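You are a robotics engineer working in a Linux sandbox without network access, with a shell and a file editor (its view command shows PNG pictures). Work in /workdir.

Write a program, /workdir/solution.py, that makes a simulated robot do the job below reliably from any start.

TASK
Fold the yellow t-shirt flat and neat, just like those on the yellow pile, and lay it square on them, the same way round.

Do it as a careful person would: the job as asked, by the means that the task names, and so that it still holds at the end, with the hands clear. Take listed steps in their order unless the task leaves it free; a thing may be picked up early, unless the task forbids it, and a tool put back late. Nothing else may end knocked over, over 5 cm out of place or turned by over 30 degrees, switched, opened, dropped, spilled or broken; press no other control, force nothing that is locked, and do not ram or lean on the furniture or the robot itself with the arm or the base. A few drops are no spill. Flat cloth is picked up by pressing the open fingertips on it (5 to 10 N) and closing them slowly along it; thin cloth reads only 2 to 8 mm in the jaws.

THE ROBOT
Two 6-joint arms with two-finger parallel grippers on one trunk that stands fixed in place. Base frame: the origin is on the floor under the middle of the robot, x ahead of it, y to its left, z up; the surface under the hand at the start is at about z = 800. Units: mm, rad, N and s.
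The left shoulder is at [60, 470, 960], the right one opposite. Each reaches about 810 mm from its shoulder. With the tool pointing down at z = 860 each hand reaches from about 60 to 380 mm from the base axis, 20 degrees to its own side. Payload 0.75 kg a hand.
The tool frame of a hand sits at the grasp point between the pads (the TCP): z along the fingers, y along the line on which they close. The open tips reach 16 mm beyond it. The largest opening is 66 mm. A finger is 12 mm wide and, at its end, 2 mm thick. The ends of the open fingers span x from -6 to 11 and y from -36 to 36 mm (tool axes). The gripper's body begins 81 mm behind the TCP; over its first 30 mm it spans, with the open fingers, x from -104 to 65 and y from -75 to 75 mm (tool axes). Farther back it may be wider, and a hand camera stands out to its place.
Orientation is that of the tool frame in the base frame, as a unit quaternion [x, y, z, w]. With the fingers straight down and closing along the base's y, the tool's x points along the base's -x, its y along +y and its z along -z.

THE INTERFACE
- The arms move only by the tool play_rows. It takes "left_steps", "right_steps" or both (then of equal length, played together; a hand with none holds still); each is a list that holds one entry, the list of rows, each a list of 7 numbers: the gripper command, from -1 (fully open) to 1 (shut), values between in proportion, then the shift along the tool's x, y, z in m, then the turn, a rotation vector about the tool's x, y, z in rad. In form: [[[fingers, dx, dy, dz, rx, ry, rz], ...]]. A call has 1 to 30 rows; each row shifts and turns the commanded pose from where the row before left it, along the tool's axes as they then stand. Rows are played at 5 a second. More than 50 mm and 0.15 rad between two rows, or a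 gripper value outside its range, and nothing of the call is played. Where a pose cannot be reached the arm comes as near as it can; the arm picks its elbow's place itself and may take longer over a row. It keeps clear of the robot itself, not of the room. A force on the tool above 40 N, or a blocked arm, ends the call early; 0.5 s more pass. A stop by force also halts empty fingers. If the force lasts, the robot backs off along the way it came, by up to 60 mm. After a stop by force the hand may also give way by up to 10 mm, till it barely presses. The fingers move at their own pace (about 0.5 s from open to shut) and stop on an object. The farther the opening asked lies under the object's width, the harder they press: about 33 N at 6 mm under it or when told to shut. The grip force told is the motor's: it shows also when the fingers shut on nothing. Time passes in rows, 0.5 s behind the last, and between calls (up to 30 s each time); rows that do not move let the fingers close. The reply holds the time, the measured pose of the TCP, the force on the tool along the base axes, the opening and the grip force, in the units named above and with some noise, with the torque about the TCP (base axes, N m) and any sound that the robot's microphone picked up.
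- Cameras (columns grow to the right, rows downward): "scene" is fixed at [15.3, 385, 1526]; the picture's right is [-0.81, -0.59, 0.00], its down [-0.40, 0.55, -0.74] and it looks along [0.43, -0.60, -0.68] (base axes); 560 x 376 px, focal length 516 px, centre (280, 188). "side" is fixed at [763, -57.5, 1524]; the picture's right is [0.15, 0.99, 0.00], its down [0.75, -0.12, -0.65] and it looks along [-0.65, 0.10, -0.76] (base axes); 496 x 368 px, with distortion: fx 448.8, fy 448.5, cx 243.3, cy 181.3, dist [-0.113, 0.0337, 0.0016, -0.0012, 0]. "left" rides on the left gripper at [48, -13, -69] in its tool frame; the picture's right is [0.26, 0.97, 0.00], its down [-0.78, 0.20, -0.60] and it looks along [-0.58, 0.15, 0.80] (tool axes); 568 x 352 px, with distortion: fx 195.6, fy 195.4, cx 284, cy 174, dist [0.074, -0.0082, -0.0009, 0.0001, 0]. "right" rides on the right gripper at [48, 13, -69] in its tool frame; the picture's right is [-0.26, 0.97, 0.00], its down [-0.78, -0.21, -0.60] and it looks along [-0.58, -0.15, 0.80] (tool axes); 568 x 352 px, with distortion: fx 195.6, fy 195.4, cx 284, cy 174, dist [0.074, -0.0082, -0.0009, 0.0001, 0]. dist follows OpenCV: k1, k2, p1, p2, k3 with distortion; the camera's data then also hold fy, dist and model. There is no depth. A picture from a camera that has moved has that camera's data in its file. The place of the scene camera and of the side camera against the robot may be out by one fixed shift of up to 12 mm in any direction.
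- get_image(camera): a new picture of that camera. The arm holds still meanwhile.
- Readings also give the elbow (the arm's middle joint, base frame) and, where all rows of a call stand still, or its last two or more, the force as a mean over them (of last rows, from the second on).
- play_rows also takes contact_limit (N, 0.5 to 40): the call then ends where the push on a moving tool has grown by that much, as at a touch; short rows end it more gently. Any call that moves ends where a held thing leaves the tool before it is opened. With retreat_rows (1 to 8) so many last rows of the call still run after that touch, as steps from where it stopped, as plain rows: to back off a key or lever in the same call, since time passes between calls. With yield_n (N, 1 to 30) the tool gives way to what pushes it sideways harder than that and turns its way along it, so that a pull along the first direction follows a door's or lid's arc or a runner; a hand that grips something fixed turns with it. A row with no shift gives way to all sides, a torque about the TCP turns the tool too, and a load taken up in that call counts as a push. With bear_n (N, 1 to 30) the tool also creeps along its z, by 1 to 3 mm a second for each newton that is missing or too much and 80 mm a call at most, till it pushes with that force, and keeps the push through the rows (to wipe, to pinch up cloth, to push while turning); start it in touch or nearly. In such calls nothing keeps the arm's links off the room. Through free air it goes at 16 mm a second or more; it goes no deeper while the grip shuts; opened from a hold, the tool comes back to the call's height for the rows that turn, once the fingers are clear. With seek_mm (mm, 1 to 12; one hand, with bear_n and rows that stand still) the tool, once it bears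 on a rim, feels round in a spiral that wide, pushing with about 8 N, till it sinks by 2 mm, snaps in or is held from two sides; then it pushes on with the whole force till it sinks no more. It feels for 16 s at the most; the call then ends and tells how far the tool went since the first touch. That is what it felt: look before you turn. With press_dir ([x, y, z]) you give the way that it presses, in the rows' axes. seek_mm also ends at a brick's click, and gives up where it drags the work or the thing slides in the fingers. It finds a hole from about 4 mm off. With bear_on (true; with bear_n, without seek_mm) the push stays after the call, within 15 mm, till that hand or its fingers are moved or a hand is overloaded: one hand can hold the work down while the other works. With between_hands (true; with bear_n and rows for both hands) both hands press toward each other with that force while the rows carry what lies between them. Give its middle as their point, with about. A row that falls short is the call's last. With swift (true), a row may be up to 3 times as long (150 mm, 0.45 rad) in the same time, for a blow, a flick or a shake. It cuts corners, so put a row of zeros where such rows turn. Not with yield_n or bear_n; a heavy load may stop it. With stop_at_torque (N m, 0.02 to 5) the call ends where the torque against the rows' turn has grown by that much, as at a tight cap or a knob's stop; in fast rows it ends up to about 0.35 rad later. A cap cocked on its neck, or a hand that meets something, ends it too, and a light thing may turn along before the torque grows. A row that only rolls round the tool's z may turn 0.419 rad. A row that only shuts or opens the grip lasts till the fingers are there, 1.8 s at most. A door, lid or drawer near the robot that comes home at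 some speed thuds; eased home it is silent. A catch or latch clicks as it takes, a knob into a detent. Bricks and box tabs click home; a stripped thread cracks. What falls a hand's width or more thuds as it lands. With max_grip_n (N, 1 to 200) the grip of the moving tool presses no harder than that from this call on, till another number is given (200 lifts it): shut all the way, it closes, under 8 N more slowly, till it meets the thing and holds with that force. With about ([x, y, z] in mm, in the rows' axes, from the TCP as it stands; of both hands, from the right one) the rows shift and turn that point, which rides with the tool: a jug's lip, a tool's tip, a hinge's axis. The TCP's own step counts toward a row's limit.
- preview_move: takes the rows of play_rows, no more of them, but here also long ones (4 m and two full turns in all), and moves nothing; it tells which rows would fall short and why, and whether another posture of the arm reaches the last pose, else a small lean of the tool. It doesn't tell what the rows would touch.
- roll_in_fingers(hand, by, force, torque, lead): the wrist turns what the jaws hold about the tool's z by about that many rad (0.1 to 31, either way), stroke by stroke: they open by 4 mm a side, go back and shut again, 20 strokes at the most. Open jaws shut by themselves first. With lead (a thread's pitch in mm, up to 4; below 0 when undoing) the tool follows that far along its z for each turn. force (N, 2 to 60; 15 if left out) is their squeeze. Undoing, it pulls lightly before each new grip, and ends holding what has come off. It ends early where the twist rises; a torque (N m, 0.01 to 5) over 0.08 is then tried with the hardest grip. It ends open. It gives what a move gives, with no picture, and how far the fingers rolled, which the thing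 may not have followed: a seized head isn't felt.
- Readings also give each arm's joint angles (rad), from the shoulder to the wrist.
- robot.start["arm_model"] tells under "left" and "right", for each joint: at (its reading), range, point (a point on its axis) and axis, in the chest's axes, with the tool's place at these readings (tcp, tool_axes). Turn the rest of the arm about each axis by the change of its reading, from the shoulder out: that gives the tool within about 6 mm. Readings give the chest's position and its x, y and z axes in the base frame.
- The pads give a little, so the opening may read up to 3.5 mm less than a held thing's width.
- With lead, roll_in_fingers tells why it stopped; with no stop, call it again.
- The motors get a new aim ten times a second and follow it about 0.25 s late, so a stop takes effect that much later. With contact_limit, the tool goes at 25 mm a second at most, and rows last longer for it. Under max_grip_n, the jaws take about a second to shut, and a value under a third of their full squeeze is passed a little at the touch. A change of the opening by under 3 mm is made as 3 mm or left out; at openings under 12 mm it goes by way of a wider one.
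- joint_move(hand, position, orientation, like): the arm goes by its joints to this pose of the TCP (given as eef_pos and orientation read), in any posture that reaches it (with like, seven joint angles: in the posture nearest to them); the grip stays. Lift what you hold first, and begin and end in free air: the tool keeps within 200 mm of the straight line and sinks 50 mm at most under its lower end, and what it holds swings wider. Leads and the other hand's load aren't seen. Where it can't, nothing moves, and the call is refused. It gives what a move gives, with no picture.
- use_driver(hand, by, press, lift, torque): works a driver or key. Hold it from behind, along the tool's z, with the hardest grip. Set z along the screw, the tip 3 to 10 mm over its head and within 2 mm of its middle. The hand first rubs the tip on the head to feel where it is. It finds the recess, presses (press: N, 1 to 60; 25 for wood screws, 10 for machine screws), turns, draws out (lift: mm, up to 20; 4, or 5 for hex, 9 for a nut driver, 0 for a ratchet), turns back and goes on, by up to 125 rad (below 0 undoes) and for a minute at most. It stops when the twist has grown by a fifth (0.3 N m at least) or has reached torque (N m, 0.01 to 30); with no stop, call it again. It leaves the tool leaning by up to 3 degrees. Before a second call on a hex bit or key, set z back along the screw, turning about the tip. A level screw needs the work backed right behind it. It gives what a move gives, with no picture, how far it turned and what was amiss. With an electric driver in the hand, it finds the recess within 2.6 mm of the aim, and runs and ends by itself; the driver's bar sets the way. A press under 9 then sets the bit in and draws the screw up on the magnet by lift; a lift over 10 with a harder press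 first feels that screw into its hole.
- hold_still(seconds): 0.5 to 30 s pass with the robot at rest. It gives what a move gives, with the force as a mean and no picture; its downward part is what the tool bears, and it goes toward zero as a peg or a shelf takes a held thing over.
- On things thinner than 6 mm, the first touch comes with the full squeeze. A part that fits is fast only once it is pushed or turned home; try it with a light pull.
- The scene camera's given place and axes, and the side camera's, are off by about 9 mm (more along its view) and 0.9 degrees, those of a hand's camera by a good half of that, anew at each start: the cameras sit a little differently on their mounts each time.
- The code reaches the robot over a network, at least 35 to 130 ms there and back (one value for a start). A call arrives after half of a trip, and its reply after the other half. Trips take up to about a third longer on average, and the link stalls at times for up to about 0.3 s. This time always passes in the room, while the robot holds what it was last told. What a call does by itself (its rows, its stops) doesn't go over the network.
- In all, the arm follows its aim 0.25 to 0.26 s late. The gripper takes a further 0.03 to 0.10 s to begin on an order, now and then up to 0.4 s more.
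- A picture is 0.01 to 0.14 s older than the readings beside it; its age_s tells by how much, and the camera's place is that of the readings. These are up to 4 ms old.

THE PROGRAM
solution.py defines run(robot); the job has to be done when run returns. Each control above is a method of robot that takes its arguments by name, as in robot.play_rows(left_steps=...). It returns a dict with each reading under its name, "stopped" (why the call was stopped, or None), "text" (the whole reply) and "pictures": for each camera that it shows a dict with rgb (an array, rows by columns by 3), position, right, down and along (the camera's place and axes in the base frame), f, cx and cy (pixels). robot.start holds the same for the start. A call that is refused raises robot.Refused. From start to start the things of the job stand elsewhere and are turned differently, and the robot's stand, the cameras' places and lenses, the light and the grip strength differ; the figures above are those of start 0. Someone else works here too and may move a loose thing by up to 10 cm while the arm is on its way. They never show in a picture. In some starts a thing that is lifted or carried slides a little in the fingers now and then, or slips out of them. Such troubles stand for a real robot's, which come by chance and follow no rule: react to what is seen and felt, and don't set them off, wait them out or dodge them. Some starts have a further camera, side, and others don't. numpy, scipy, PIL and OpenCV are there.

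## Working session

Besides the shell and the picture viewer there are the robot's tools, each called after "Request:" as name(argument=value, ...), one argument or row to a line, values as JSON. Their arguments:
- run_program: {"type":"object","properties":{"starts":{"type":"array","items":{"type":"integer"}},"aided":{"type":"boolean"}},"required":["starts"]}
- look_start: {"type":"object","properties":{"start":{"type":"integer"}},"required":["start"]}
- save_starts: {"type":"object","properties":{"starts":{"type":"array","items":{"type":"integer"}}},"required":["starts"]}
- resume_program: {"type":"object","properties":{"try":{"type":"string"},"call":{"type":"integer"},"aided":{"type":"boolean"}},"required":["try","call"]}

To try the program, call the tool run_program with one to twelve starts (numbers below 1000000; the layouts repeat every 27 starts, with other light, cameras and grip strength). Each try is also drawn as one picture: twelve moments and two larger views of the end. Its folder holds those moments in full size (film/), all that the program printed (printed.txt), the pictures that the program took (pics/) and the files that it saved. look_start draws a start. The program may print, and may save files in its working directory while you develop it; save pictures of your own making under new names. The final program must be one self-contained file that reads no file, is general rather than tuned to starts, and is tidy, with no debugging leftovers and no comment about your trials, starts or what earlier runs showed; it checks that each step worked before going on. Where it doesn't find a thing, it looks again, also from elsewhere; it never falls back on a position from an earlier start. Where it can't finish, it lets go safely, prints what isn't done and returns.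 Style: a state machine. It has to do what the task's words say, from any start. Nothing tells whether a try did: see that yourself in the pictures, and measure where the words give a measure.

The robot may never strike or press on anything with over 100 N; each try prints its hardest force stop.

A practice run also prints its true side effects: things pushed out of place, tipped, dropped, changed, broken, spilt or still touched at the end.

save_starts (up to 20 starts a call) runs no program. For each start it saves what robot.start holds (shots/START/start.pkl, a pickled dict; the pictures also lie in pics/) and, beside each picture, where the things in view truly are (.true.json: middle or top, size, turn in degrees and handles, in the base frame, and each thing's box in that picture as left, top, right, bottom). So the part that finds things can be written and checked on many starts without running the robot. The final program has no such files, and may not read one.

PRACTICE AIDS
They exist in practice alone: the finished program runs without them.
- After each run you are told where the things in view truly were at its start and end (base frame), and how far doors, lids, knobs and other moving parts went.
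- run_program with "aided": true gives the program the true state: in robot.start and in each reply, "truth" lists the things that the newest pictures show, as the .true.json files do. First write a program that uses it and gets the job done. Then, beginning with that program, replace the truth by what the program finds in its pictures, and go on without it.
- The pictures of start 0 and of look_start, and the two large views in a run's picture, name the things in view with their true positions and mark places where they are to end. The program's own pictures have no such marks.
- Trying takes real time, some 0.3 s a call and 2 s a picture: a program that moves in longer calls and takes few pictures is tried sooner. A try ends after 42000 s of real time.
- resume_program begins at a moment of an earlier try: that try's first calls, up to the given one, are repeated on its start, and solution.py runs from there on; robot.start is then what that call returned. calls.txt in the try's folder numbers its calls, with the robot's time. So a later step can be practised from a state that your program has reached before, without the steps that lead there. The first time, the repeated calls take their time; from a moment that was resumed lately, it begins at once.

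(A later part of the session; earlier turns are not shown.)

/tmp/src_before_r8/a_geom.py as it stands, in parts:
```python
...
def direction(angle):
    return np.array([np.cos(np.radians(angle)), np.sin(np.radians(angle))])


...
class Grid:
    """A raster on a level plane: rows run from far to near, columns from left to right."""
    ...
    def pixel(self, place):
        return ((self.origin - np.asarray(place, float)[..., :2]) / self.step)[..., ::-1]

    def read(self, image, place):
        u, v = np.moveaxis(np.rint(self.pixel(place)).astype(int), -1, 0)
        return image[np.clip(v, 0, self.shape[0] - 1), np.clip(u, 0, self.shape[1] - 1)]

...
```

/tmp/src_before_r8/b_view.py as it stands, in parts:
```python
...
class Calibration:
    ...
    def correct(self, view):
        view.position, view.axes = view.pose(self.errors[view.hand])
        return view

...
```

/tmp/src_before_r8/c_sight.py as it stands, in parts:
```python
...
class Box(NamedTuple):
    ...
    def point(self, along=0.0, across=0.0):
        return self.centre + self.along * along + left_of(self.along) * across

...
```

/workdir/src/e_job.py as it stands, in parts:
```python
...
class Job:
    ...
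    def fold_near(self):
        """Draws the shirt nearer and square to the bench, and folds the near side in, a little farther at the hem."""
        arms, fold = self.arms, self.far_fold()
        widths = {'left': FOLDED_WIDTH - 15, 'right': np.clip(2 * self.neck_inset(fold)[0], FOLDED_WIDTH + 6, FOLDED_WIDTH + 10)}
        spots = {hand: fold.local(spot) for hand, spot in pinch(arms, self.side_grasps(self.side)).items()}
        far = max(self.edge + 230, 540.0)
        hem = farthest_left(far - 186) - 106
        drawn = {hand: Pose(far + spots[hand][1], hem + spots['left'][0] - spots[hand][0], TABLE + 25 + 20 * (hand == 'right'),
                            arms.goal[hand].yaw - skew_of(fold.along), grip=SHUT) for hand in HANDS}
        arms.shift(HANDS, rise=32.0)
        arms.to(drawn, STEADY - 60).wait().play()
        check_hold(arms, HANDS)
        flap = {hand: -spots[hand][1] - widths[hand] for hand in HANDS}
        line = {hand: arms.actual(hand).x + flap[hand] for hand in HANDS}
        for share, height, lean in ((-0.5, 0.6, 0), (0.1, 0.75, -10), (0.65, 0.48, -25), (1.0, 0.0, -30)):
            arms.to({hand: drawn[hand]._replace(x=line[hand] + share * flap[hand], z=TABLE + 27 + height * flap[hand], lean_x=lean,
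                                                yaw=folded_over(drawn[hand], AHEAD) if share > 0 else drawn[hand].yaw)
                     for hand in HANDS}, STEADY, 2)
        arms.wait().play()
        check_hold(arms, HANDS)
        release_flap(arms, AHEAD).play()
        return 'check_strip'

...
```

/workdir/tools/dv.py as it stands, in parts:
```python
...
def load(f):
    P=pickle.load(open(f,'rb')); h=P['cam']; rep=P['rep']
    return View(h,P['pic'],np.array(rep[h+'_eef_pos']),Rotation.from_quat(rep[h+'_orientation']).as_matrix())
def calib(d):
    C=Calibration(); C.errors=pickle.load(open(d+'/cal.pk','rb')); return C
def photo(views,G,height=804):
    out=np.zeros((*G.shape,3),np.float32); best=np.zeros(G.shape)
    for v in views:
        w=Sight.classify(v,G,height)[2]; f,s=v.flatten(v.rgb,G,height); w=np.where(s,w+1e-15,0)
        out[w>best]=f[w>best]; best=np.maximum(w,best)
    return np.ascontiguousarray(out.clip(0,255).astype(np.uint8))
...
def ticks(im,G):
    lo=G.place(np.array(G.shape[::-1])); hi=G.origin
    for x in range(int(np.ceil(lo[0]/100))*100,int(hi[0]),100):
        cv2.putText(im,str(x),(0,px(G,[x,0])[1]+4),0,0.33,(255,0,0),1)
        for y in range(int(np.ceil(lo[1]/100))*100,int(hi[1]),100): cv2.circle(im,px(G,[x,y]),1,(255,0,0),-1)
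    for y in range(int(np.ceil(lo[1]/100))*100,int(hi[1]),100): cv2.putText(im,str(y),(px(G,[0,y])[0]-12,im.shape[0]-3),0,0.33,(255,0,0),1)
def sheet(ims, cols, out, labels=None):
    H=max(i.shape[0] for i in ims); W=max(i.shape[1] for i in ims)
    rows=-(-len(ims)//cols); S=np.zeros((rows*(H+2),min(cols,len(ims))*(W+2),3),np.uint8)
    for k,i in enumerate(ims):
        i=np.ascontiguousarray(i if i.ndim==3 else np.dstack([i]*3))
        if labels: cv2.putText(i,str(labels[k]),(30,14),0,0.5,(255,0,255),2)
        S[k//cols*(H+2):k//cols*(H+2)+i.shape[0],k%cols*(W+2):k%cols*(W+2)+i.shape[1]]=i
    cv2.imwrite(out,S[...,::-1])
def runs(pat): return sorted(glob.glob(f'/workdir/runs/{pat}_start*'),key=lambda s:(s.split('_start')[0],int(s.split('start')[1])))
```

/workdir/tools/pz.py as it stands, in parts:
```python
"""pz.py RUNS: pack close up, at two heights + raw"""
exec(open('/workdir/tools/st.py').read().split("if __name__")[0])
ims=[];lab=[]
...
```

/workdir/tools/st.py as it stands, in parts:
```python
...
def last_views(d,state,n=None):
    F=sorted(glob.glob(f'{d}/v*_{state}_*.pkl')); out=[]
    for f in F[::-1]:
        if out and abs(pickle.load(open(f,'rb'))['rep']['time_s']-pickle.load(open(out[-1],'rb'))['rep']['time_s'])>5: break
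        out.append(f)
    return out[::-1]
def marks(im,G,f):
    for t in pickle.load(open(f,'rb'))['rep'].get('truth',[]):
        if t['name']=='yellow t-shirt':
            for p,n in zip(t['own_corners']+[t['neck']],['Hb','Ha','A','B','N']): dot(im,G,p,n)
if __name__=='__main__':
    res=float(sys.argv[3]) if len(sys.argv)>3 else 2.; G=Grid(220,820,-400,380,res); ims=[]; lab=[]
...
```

View /workdir/view/a.png

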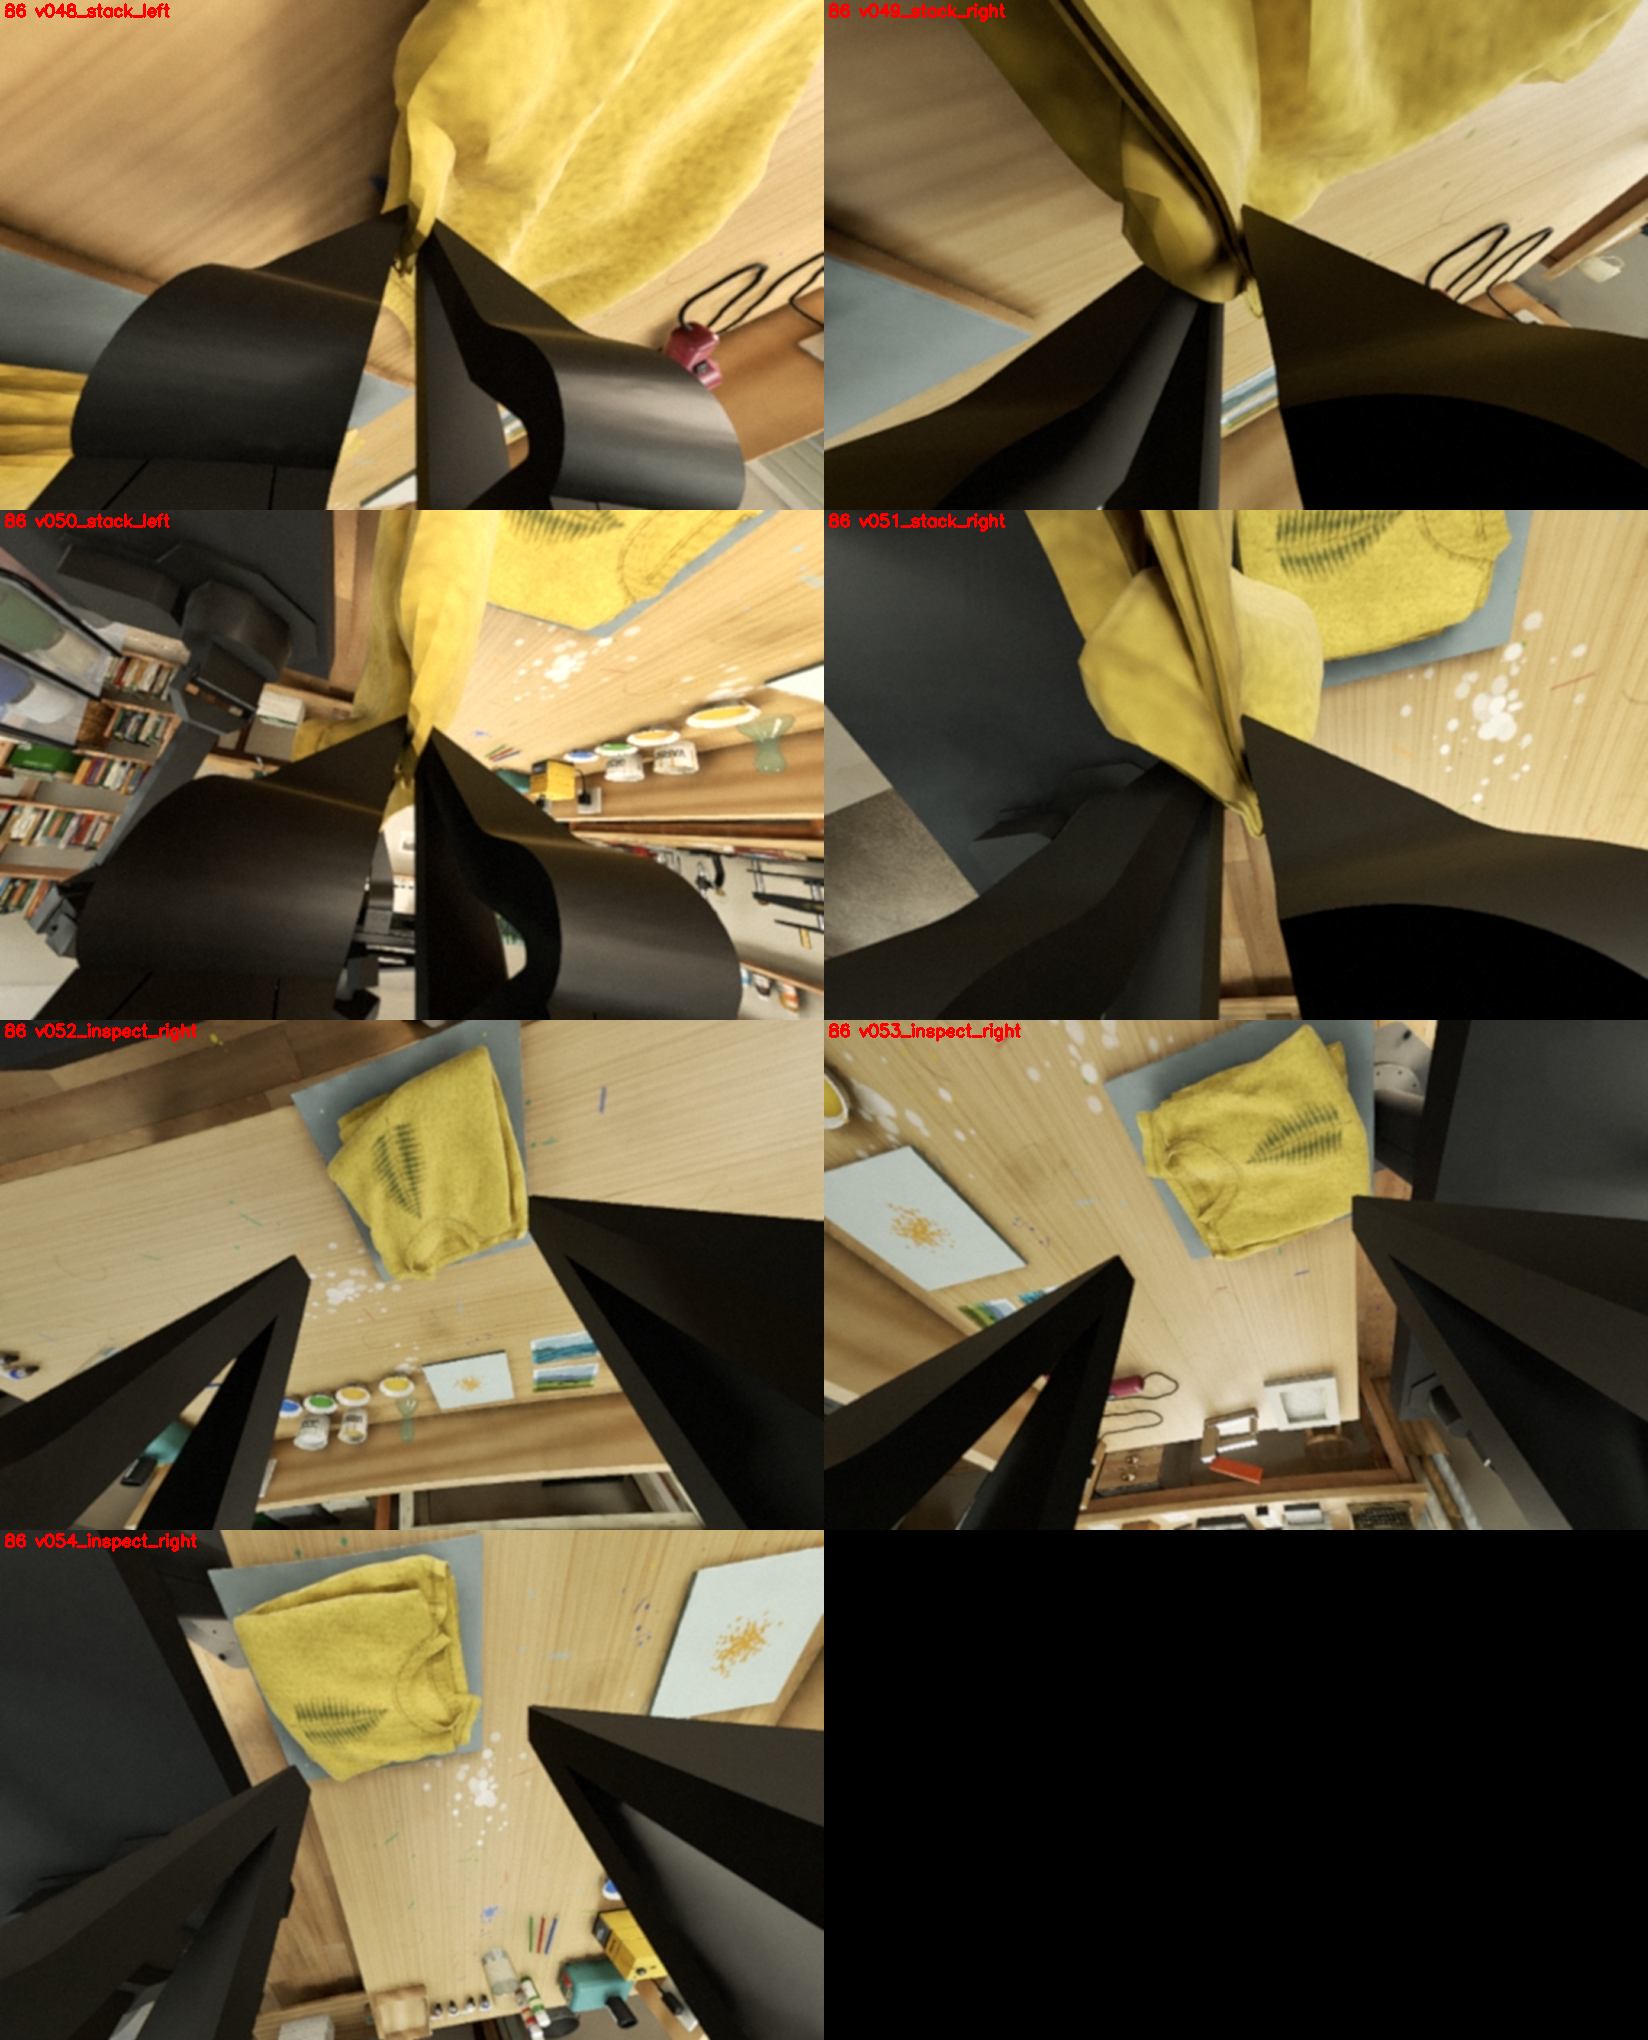

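```bash
cd /workdir && export OMP_NUM_THREADS=1; ls dev/queue; cat tools/lk.py; python3 tools/lk.py 2 1.45 'runs/033_start86/v*_stack_*' 'runs/033_start86/v*_inspect_*'
```

```text
01.json
02.json
import sys,glob,pickle,cv2,numpy as np
ims=[]
for pat in sys.argv[3:]:
  for f in sorted(glob.glob(pat)):
    im=pickle.load(open(f,'rb'))['pic']['rgb'][...,::-1].astype(np.uint8).copy(); s=float(sys.argv[2])
    im=cv2.resize(im,None,fx=s,fy=s,interpolation=cv2.INTER_CUBIC); cv2.putText(im,f.split('/')[-2][-2:]+' '+f.split('/')[-1][:-4],(4,16),0,.55,(0,0,255),2); ims.append(im)
n=int(sys.argv[1])
while len(ims)%n: ims.append(ims[0]*0)
cv2.imwrite('/workdir/view/a.png',np.vstack([np.hstack(ims[i:i+n]) for i in range(0,len(ims),n)]))
```

View /workdir/view/a.png

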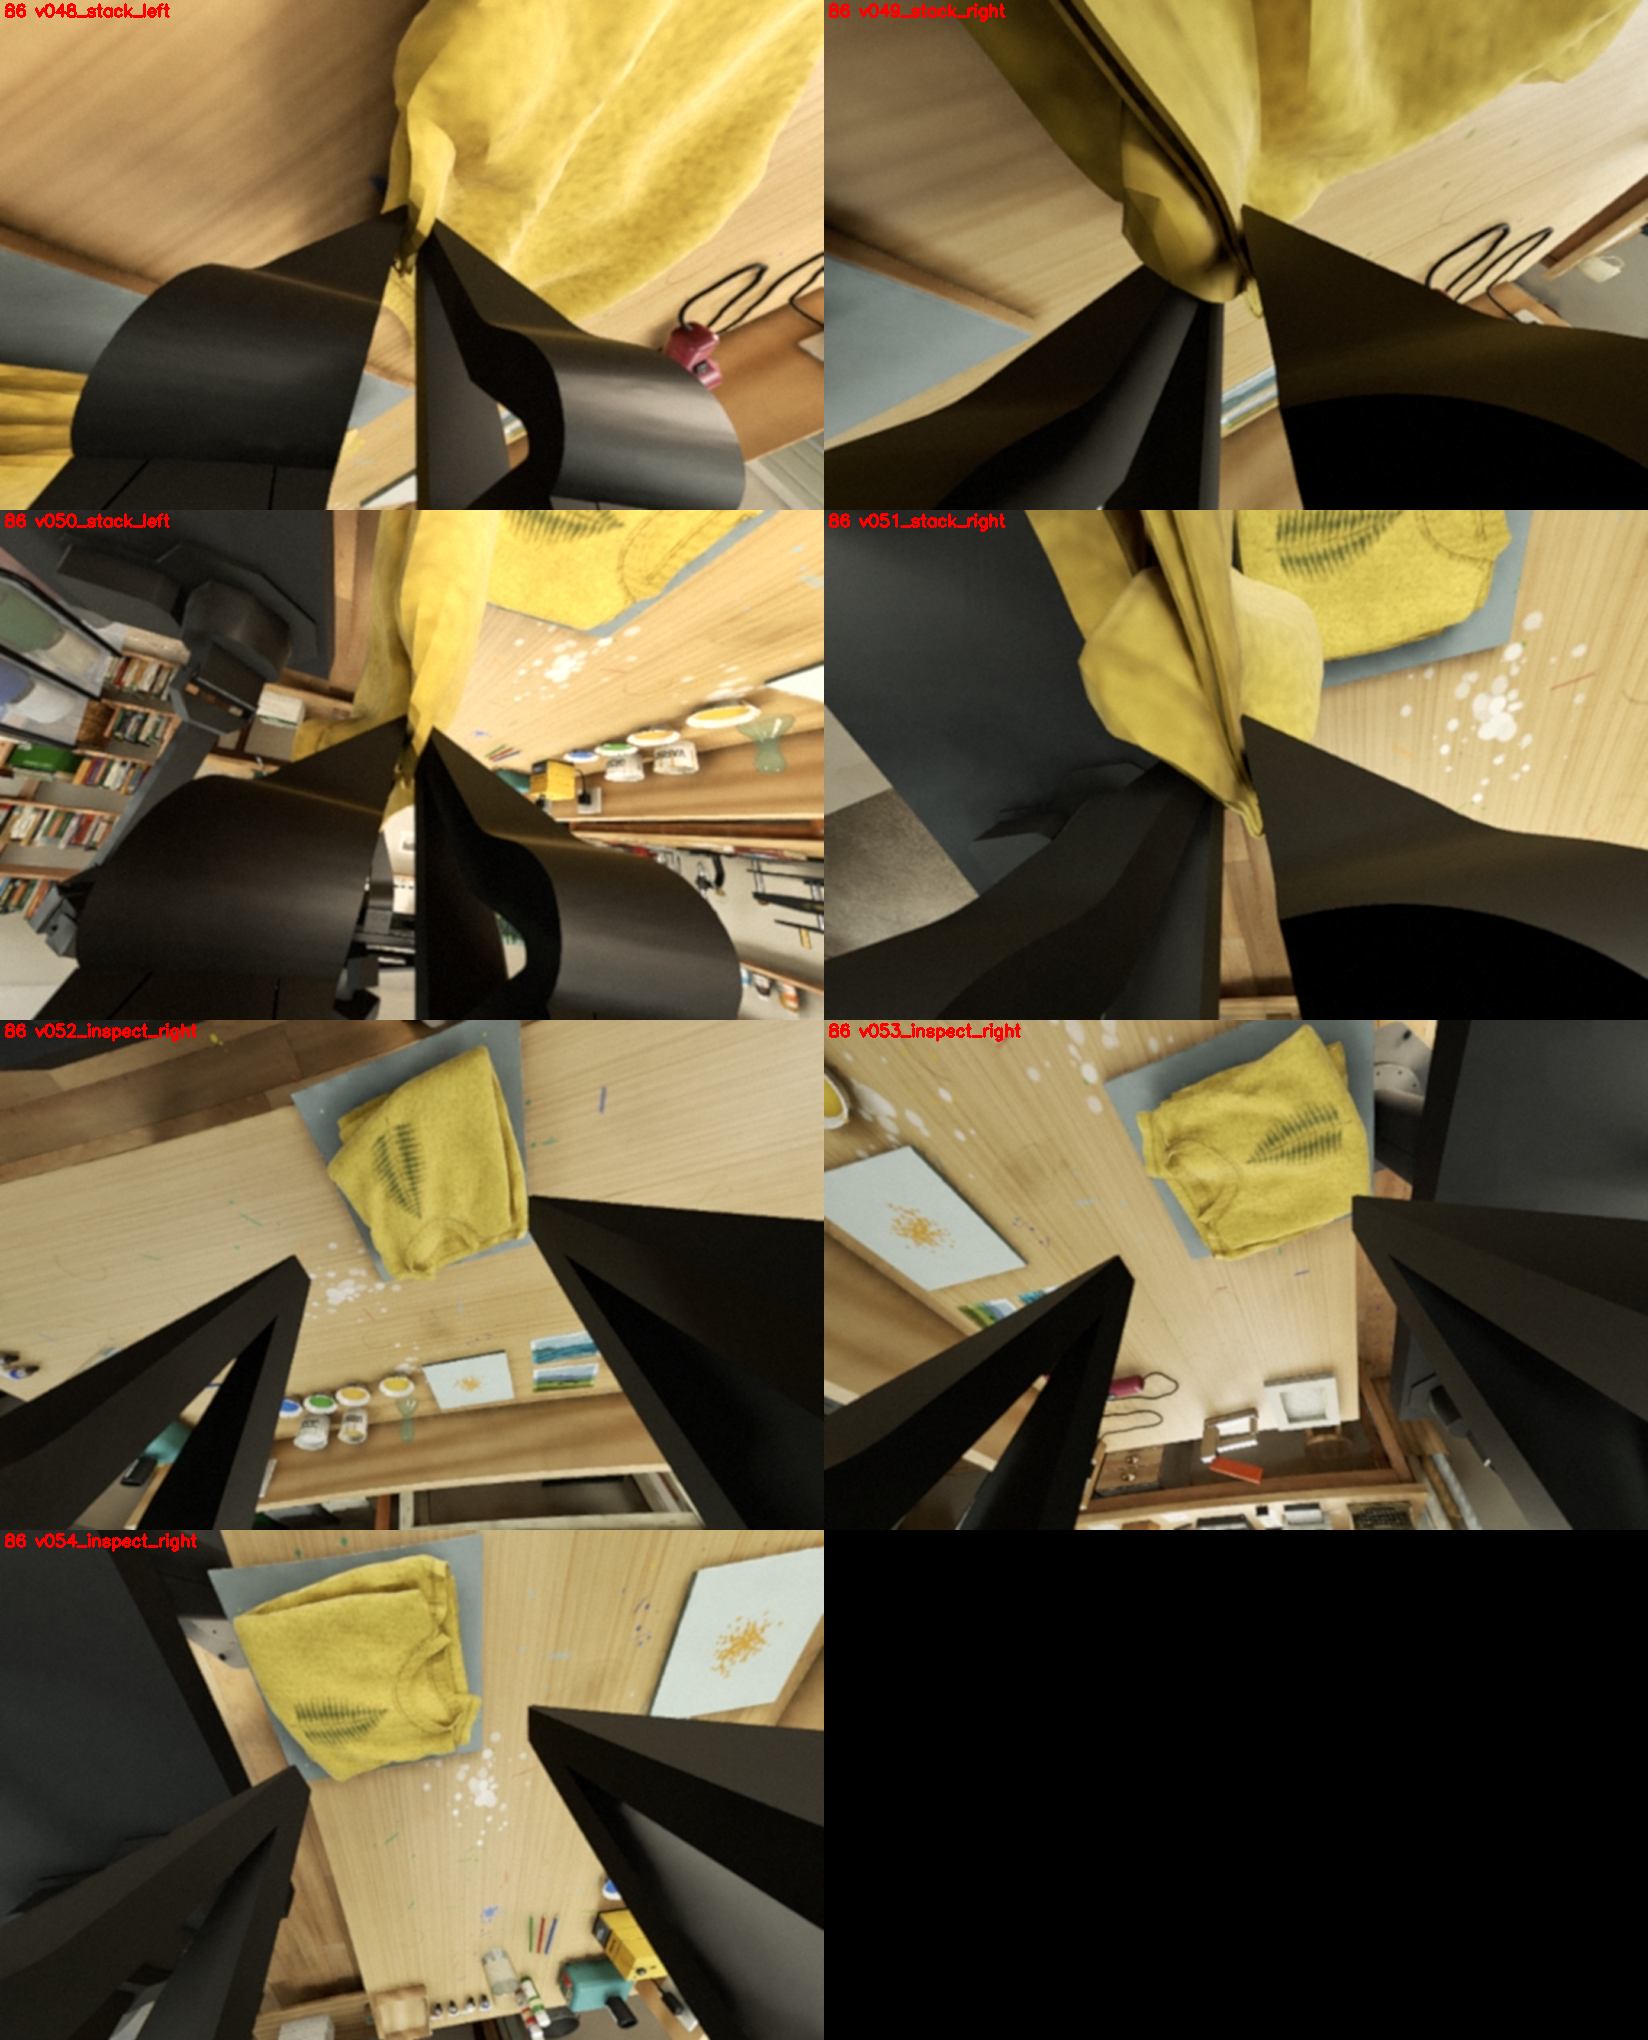

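```bash
cd /workdir && export OMP_NUM_THREADS=1; cat tools/hang.py; python3 tools/hang.py runs/031_start86 runs/033_start86
```

```text
"""hang.py dirs...: side picture of the hanging pack, rectified onto the plane through both hands"""
exec(open('/workdir/tools/dv.py').read())
import json,re
ims=[];lab=[]
for d in sys.argv[1:]:
    T=open(d+'/log.txt').read().split('== stack')[-1]
    for m in re.finditer(r'#(\d+) rows.*?\n\s+l (\[.*?\]) err=\[(.*?)\].*?\n\s+r (\[.*?\]) err=\[(.*?)\]',T):
        l,r=(np.array(eval(m.group(i))[:3])+np.array(m.group(i+1).split(),float) for i in (2,4))
        if l[2]<1040 or eval(m.group(2))[0]>420 or l[1]>100: continue
        K=glob.glob(f'{d}/k{int(m.group(1))+1:03d}_stack_*.png')
        if not K: continue
        im=cv2.imread(K[0]); cam=K[0].split('_')[-1][:-4]
        pic=json.load(open(sorted(glob.glob(f'{d}/pics/*_{cam}.json'))[-1]))
        v=View.__new__(View); v.picture=pic; v.position=np.array(pic['position']); v.axes=np.column_stack([pic[k] for k in('right','down','along')]); v.rgb=im
        a=(l-r)*(1,1,0); a/=np.linalg.norm(a); c=(l+r)/2
        S,Z=np.meshgrid(np.arange(180,-180,-.7),np.arange(70,-260,-.7)); P=c+S[...,None]*a+Z[...,None]*np.array([0,0,1.])
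        u,w,_=v.project(P); o=cv2.remap(im,u.astype('f'),w.astype('f'),cv2.INTER_CUBIC)
        for s in range(-150,151,50):
            for z in range(-250,51,50): cv2.circle(o,(int((180-s)/.7),int((70-z)/.7)),2,(0,0,255),-1)
        for p in (l,r): cv2.circle(o,(int((180-(p-c)@a)/.7),int((70-(p-c)[2])/.7)),5,(255,0,0),2)
        ims.append(o); lab.append(d[-10:]); break
sheet(ims,4,'/workdir/view/a.png',lab)
```

View /workdir/view/a.png

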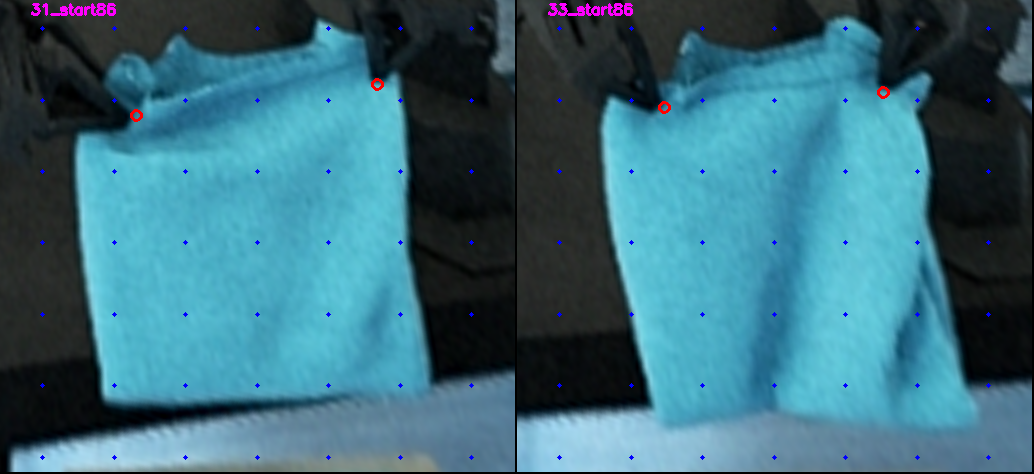

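```bash
cd /workdir && export OMP_NUM_THREADS=1; cat > tools/sz.py <<'EOF'
"""sz.py RUNS [state]: strips close up"""
exec(open('/workdir/tools/st.py').read().split("if __name__")[0])
ims=[];lab=[]
for R in sys.argv[1].split(','):
  for d in runs(R):
    F=last_views(d,sys.argv[2] if len(sys.argv)>2 else 'check_strip')
    if not F: continue
    C=calib(d); V=[C.correct(load(f)) for f in F]; G=Grid(290,640,-370,230,0.75)
    im=photo(V[-2:],G,808); ticks(im,G); marks(im,G,F[-1]); ims.append(im); lab.append(d.split('/')[-1].replace('start',''))
sheet(ims,2,'/workdir/view/a.png',lab)
EOF
python3 tools/sz.py 027; grep -h -A1 "== fold_half\|== fold_near" runs/027*/log.txt | cut -c1-150
```

```text
== fold_near call 84 t 109.1
   truth [[394, 195, 812], [593, 182, 810], [519, -195, 815], [302, -184, 804]] neck [577.0, -270.0, 802.0] top 823.0 corners [[394, 195, 812], [302, 
--
== fold_half call 98 t 126.0
   truth [[377, 148, 811], [484, 127, 810], [387, -244, 809], [460, -218, 823]] neck [437.0, -323.0, 802.0] top 825.0 corners [[336, 151, 812], [327, 
--
== fold_near call 134 t 184.5
   truth [[397, 201, 802], [593, 190, 816], [529, -195, 813], [324, -184, 805]] neck [599.0, -264.0, 802.0] top 827.0 corners [[397, 201, 802], [324, 
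--
== fold_half call 148 t 201.2
   truth [[391, 146, 817], [452, 137, 815], [370, -246, 810], [450, -225, 825]] neck [438.0, -317.0, 802.0] top 827.0 corners [[333, 150, 806], [317, 
--
== fold_near call 167 t 221.6
   truth [[487, 195, 823], [676, 172, 816], [590, -190, 810], [386, -174, 801]] neck [661.0, -254.0, 802.0] top 830.0 corners [[486, 202, 815], [386, 
--
== fold_half call 181 t 238.4
   truth [[440, 118, 808], [539, 101, 815], [450, -261, 808], [509, -233, 821]] neck [520.0, -325.0, 802.0] top 828.0 corners [[390, 135, 806], [390, 
--
== fold_near call 95 t 125.4
   truth [[380, 189, 807], [587, 196, 809], [527, -192, 811], [320, -190, 806]] neck [597.0, -263.0, 802.0] top 824.0 corners [[380, 189, 807], [329, 
--
== fold_half call 109 t 141.9
   truth [[394, 154, 813], [473, 152, 809], [382, -231, 807], [468, -206, 819]] neck [445.0, -308.0, 802.0] top 825.0 corners [[335, 162, 806], [334, 
--
== fold_near call 132 t 193.2
   truth [[386, 200, 809], [590, 195, 817], [524, -194, 814], [311, -179, 803]] neck [585.0, -261.0, 802.0] top 825.0 corners [[386, 200, 809], [311, 
--
== fold_half call 146 t 210.6
   truth [[407, 153, 817], [468, 149, 817], [388, -237, 812], [464, -208, 822]] neck [443.0, -308.0, 802.0] top 825.0 corners [[338, 158, 807], [332, 
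--
== fold_near call 101 t 131.2
   truth [[442, 185, 805], [658, 188, 813], [570, -198, 816], [366, -192, 802]] neck [644.0, -263.0, 802.0] top 836.0 corners [[442, 185, 805], [366, 
--
== fold_half call 115 t 147.9
   truth [[411, 140, 809], [507, 137, 812], [391, -245, 808], [472, -213, 824]] neck [460.0, -313.0, 802.0] top 830.0 corners [[359, 150, 802], [341, 
--
== fold_near call 133 t 184.8
   truth [[462, 201, 802], [649, 189, 811], [573, -197, 812], [359, -166, 804]] neck [628.0, -262.0, 802.0] top 824.0 corners [[461, 201, 813], [359, 
--
== fold_half call 147 t 202.0
   truth [[370, 150, 831], [489, 134, 811], [404, -249, 808], [476, -201, 821]] neck [455.0, -315.0, 802.0] top 837.0 corners [[348, 153, 805], [346, 
```

View /workdir/view/a.png

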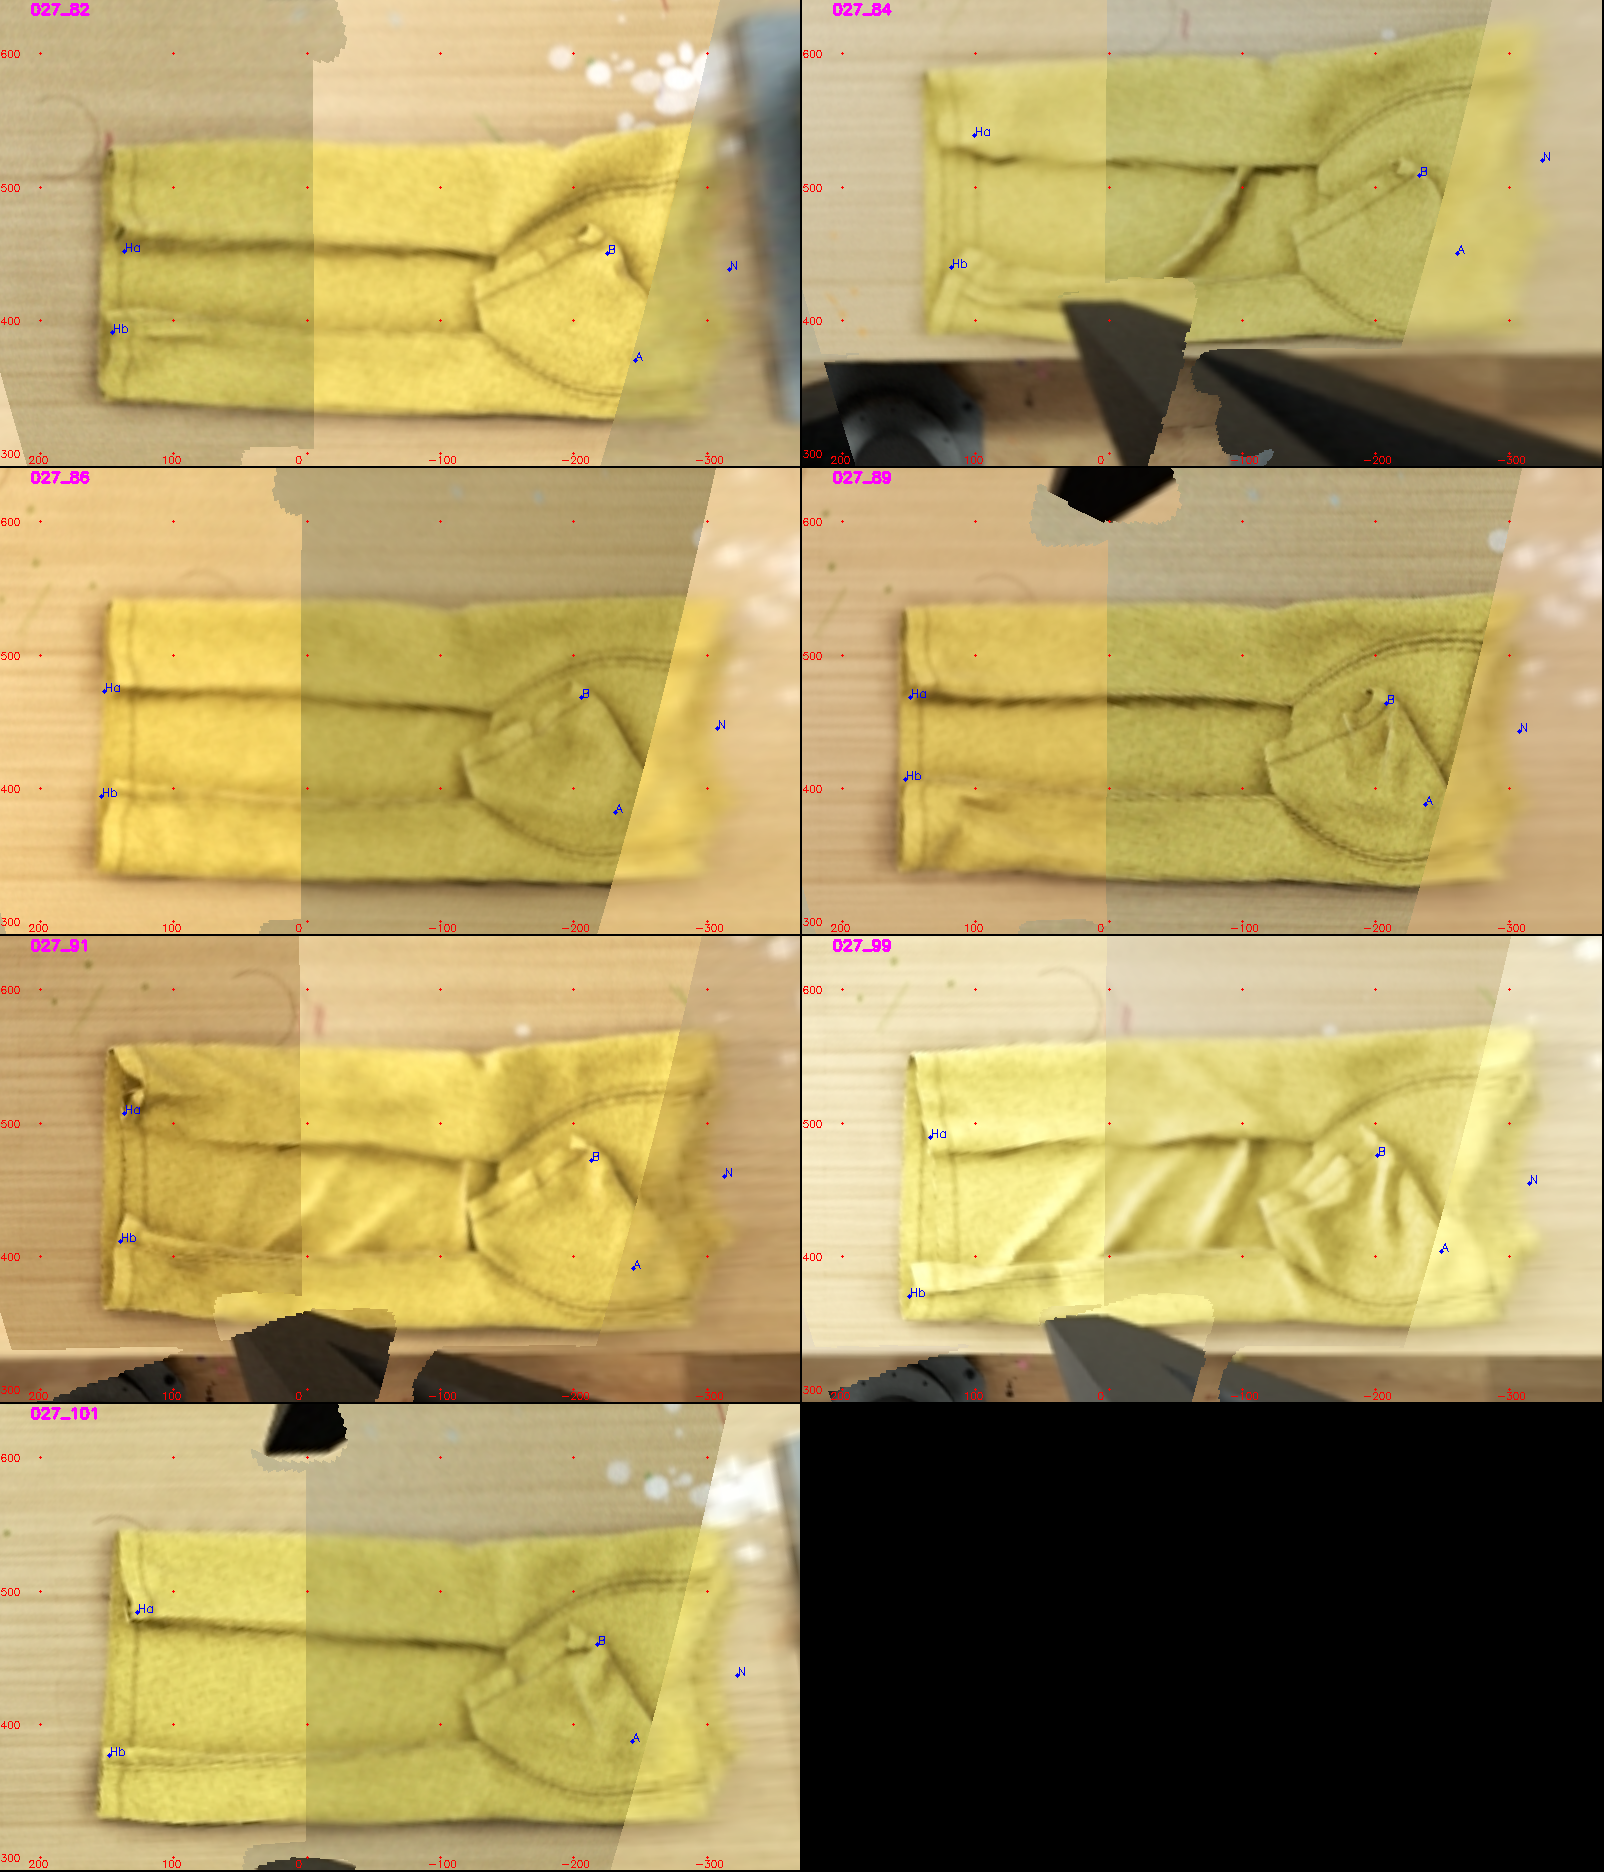

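```bash
cd /workdir && export OMP_NUM_THREADS=1; cat > tools/fz.py <<'EOF'
"""fz.py RUNS [starts]: final stack, each inspect view rectified, with the pile's true outline"""
exec(open('/workdir/tools/st.py').read().split("if __name__")[0])
ims=[];lab=[]
for R in sys.argv[1].split(','):
  for d in runs(R):
    if len(sys.argv)>2 and d.split('start')[-1] not in sys.argv[2].split(','): continue
    F=last_views(d,'inspect')
    if not F: continue
    C=calib(d); V=[C.correct(load(f)) for f in F]
    T=[t for f in F for t in pickle.load(open(f,'rb'))['rep'].get('truth',[]) if 'folded' in t['name'] and t['centre'][2]>830]
    c=np.array(T[-1]['centre'][:2]) if T else np.array([400,-180.]); G=Grid(c[0]-170,c[0]+170,c[1]-160,c[1]+160,0.62)
    for v in V[-3:]:
        im=photo([v],G,865); ticks(im,G); marks(im,G,F[-1])
        if T:
            B=Box(c,direction(T[-1]['yaw']+90),244,215); P=np.array([B.point(a*122,b*107.5) for a,b in((1,1),(1,-1),(-1,-1),(-1,1))])
            cv2.polylines(im,[np.rint(G.pixel(P)).astype(np.int32)],True,(255,0,0),1)
        ims.append(im); lab.append(d.split('/')[-1].replace('start',''))
sheet(ims,3,'/workdir/view/a.png',lab)
EOF
python3 tools/fz.py 031,033,027 82,86
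```

```text
(no output)
```

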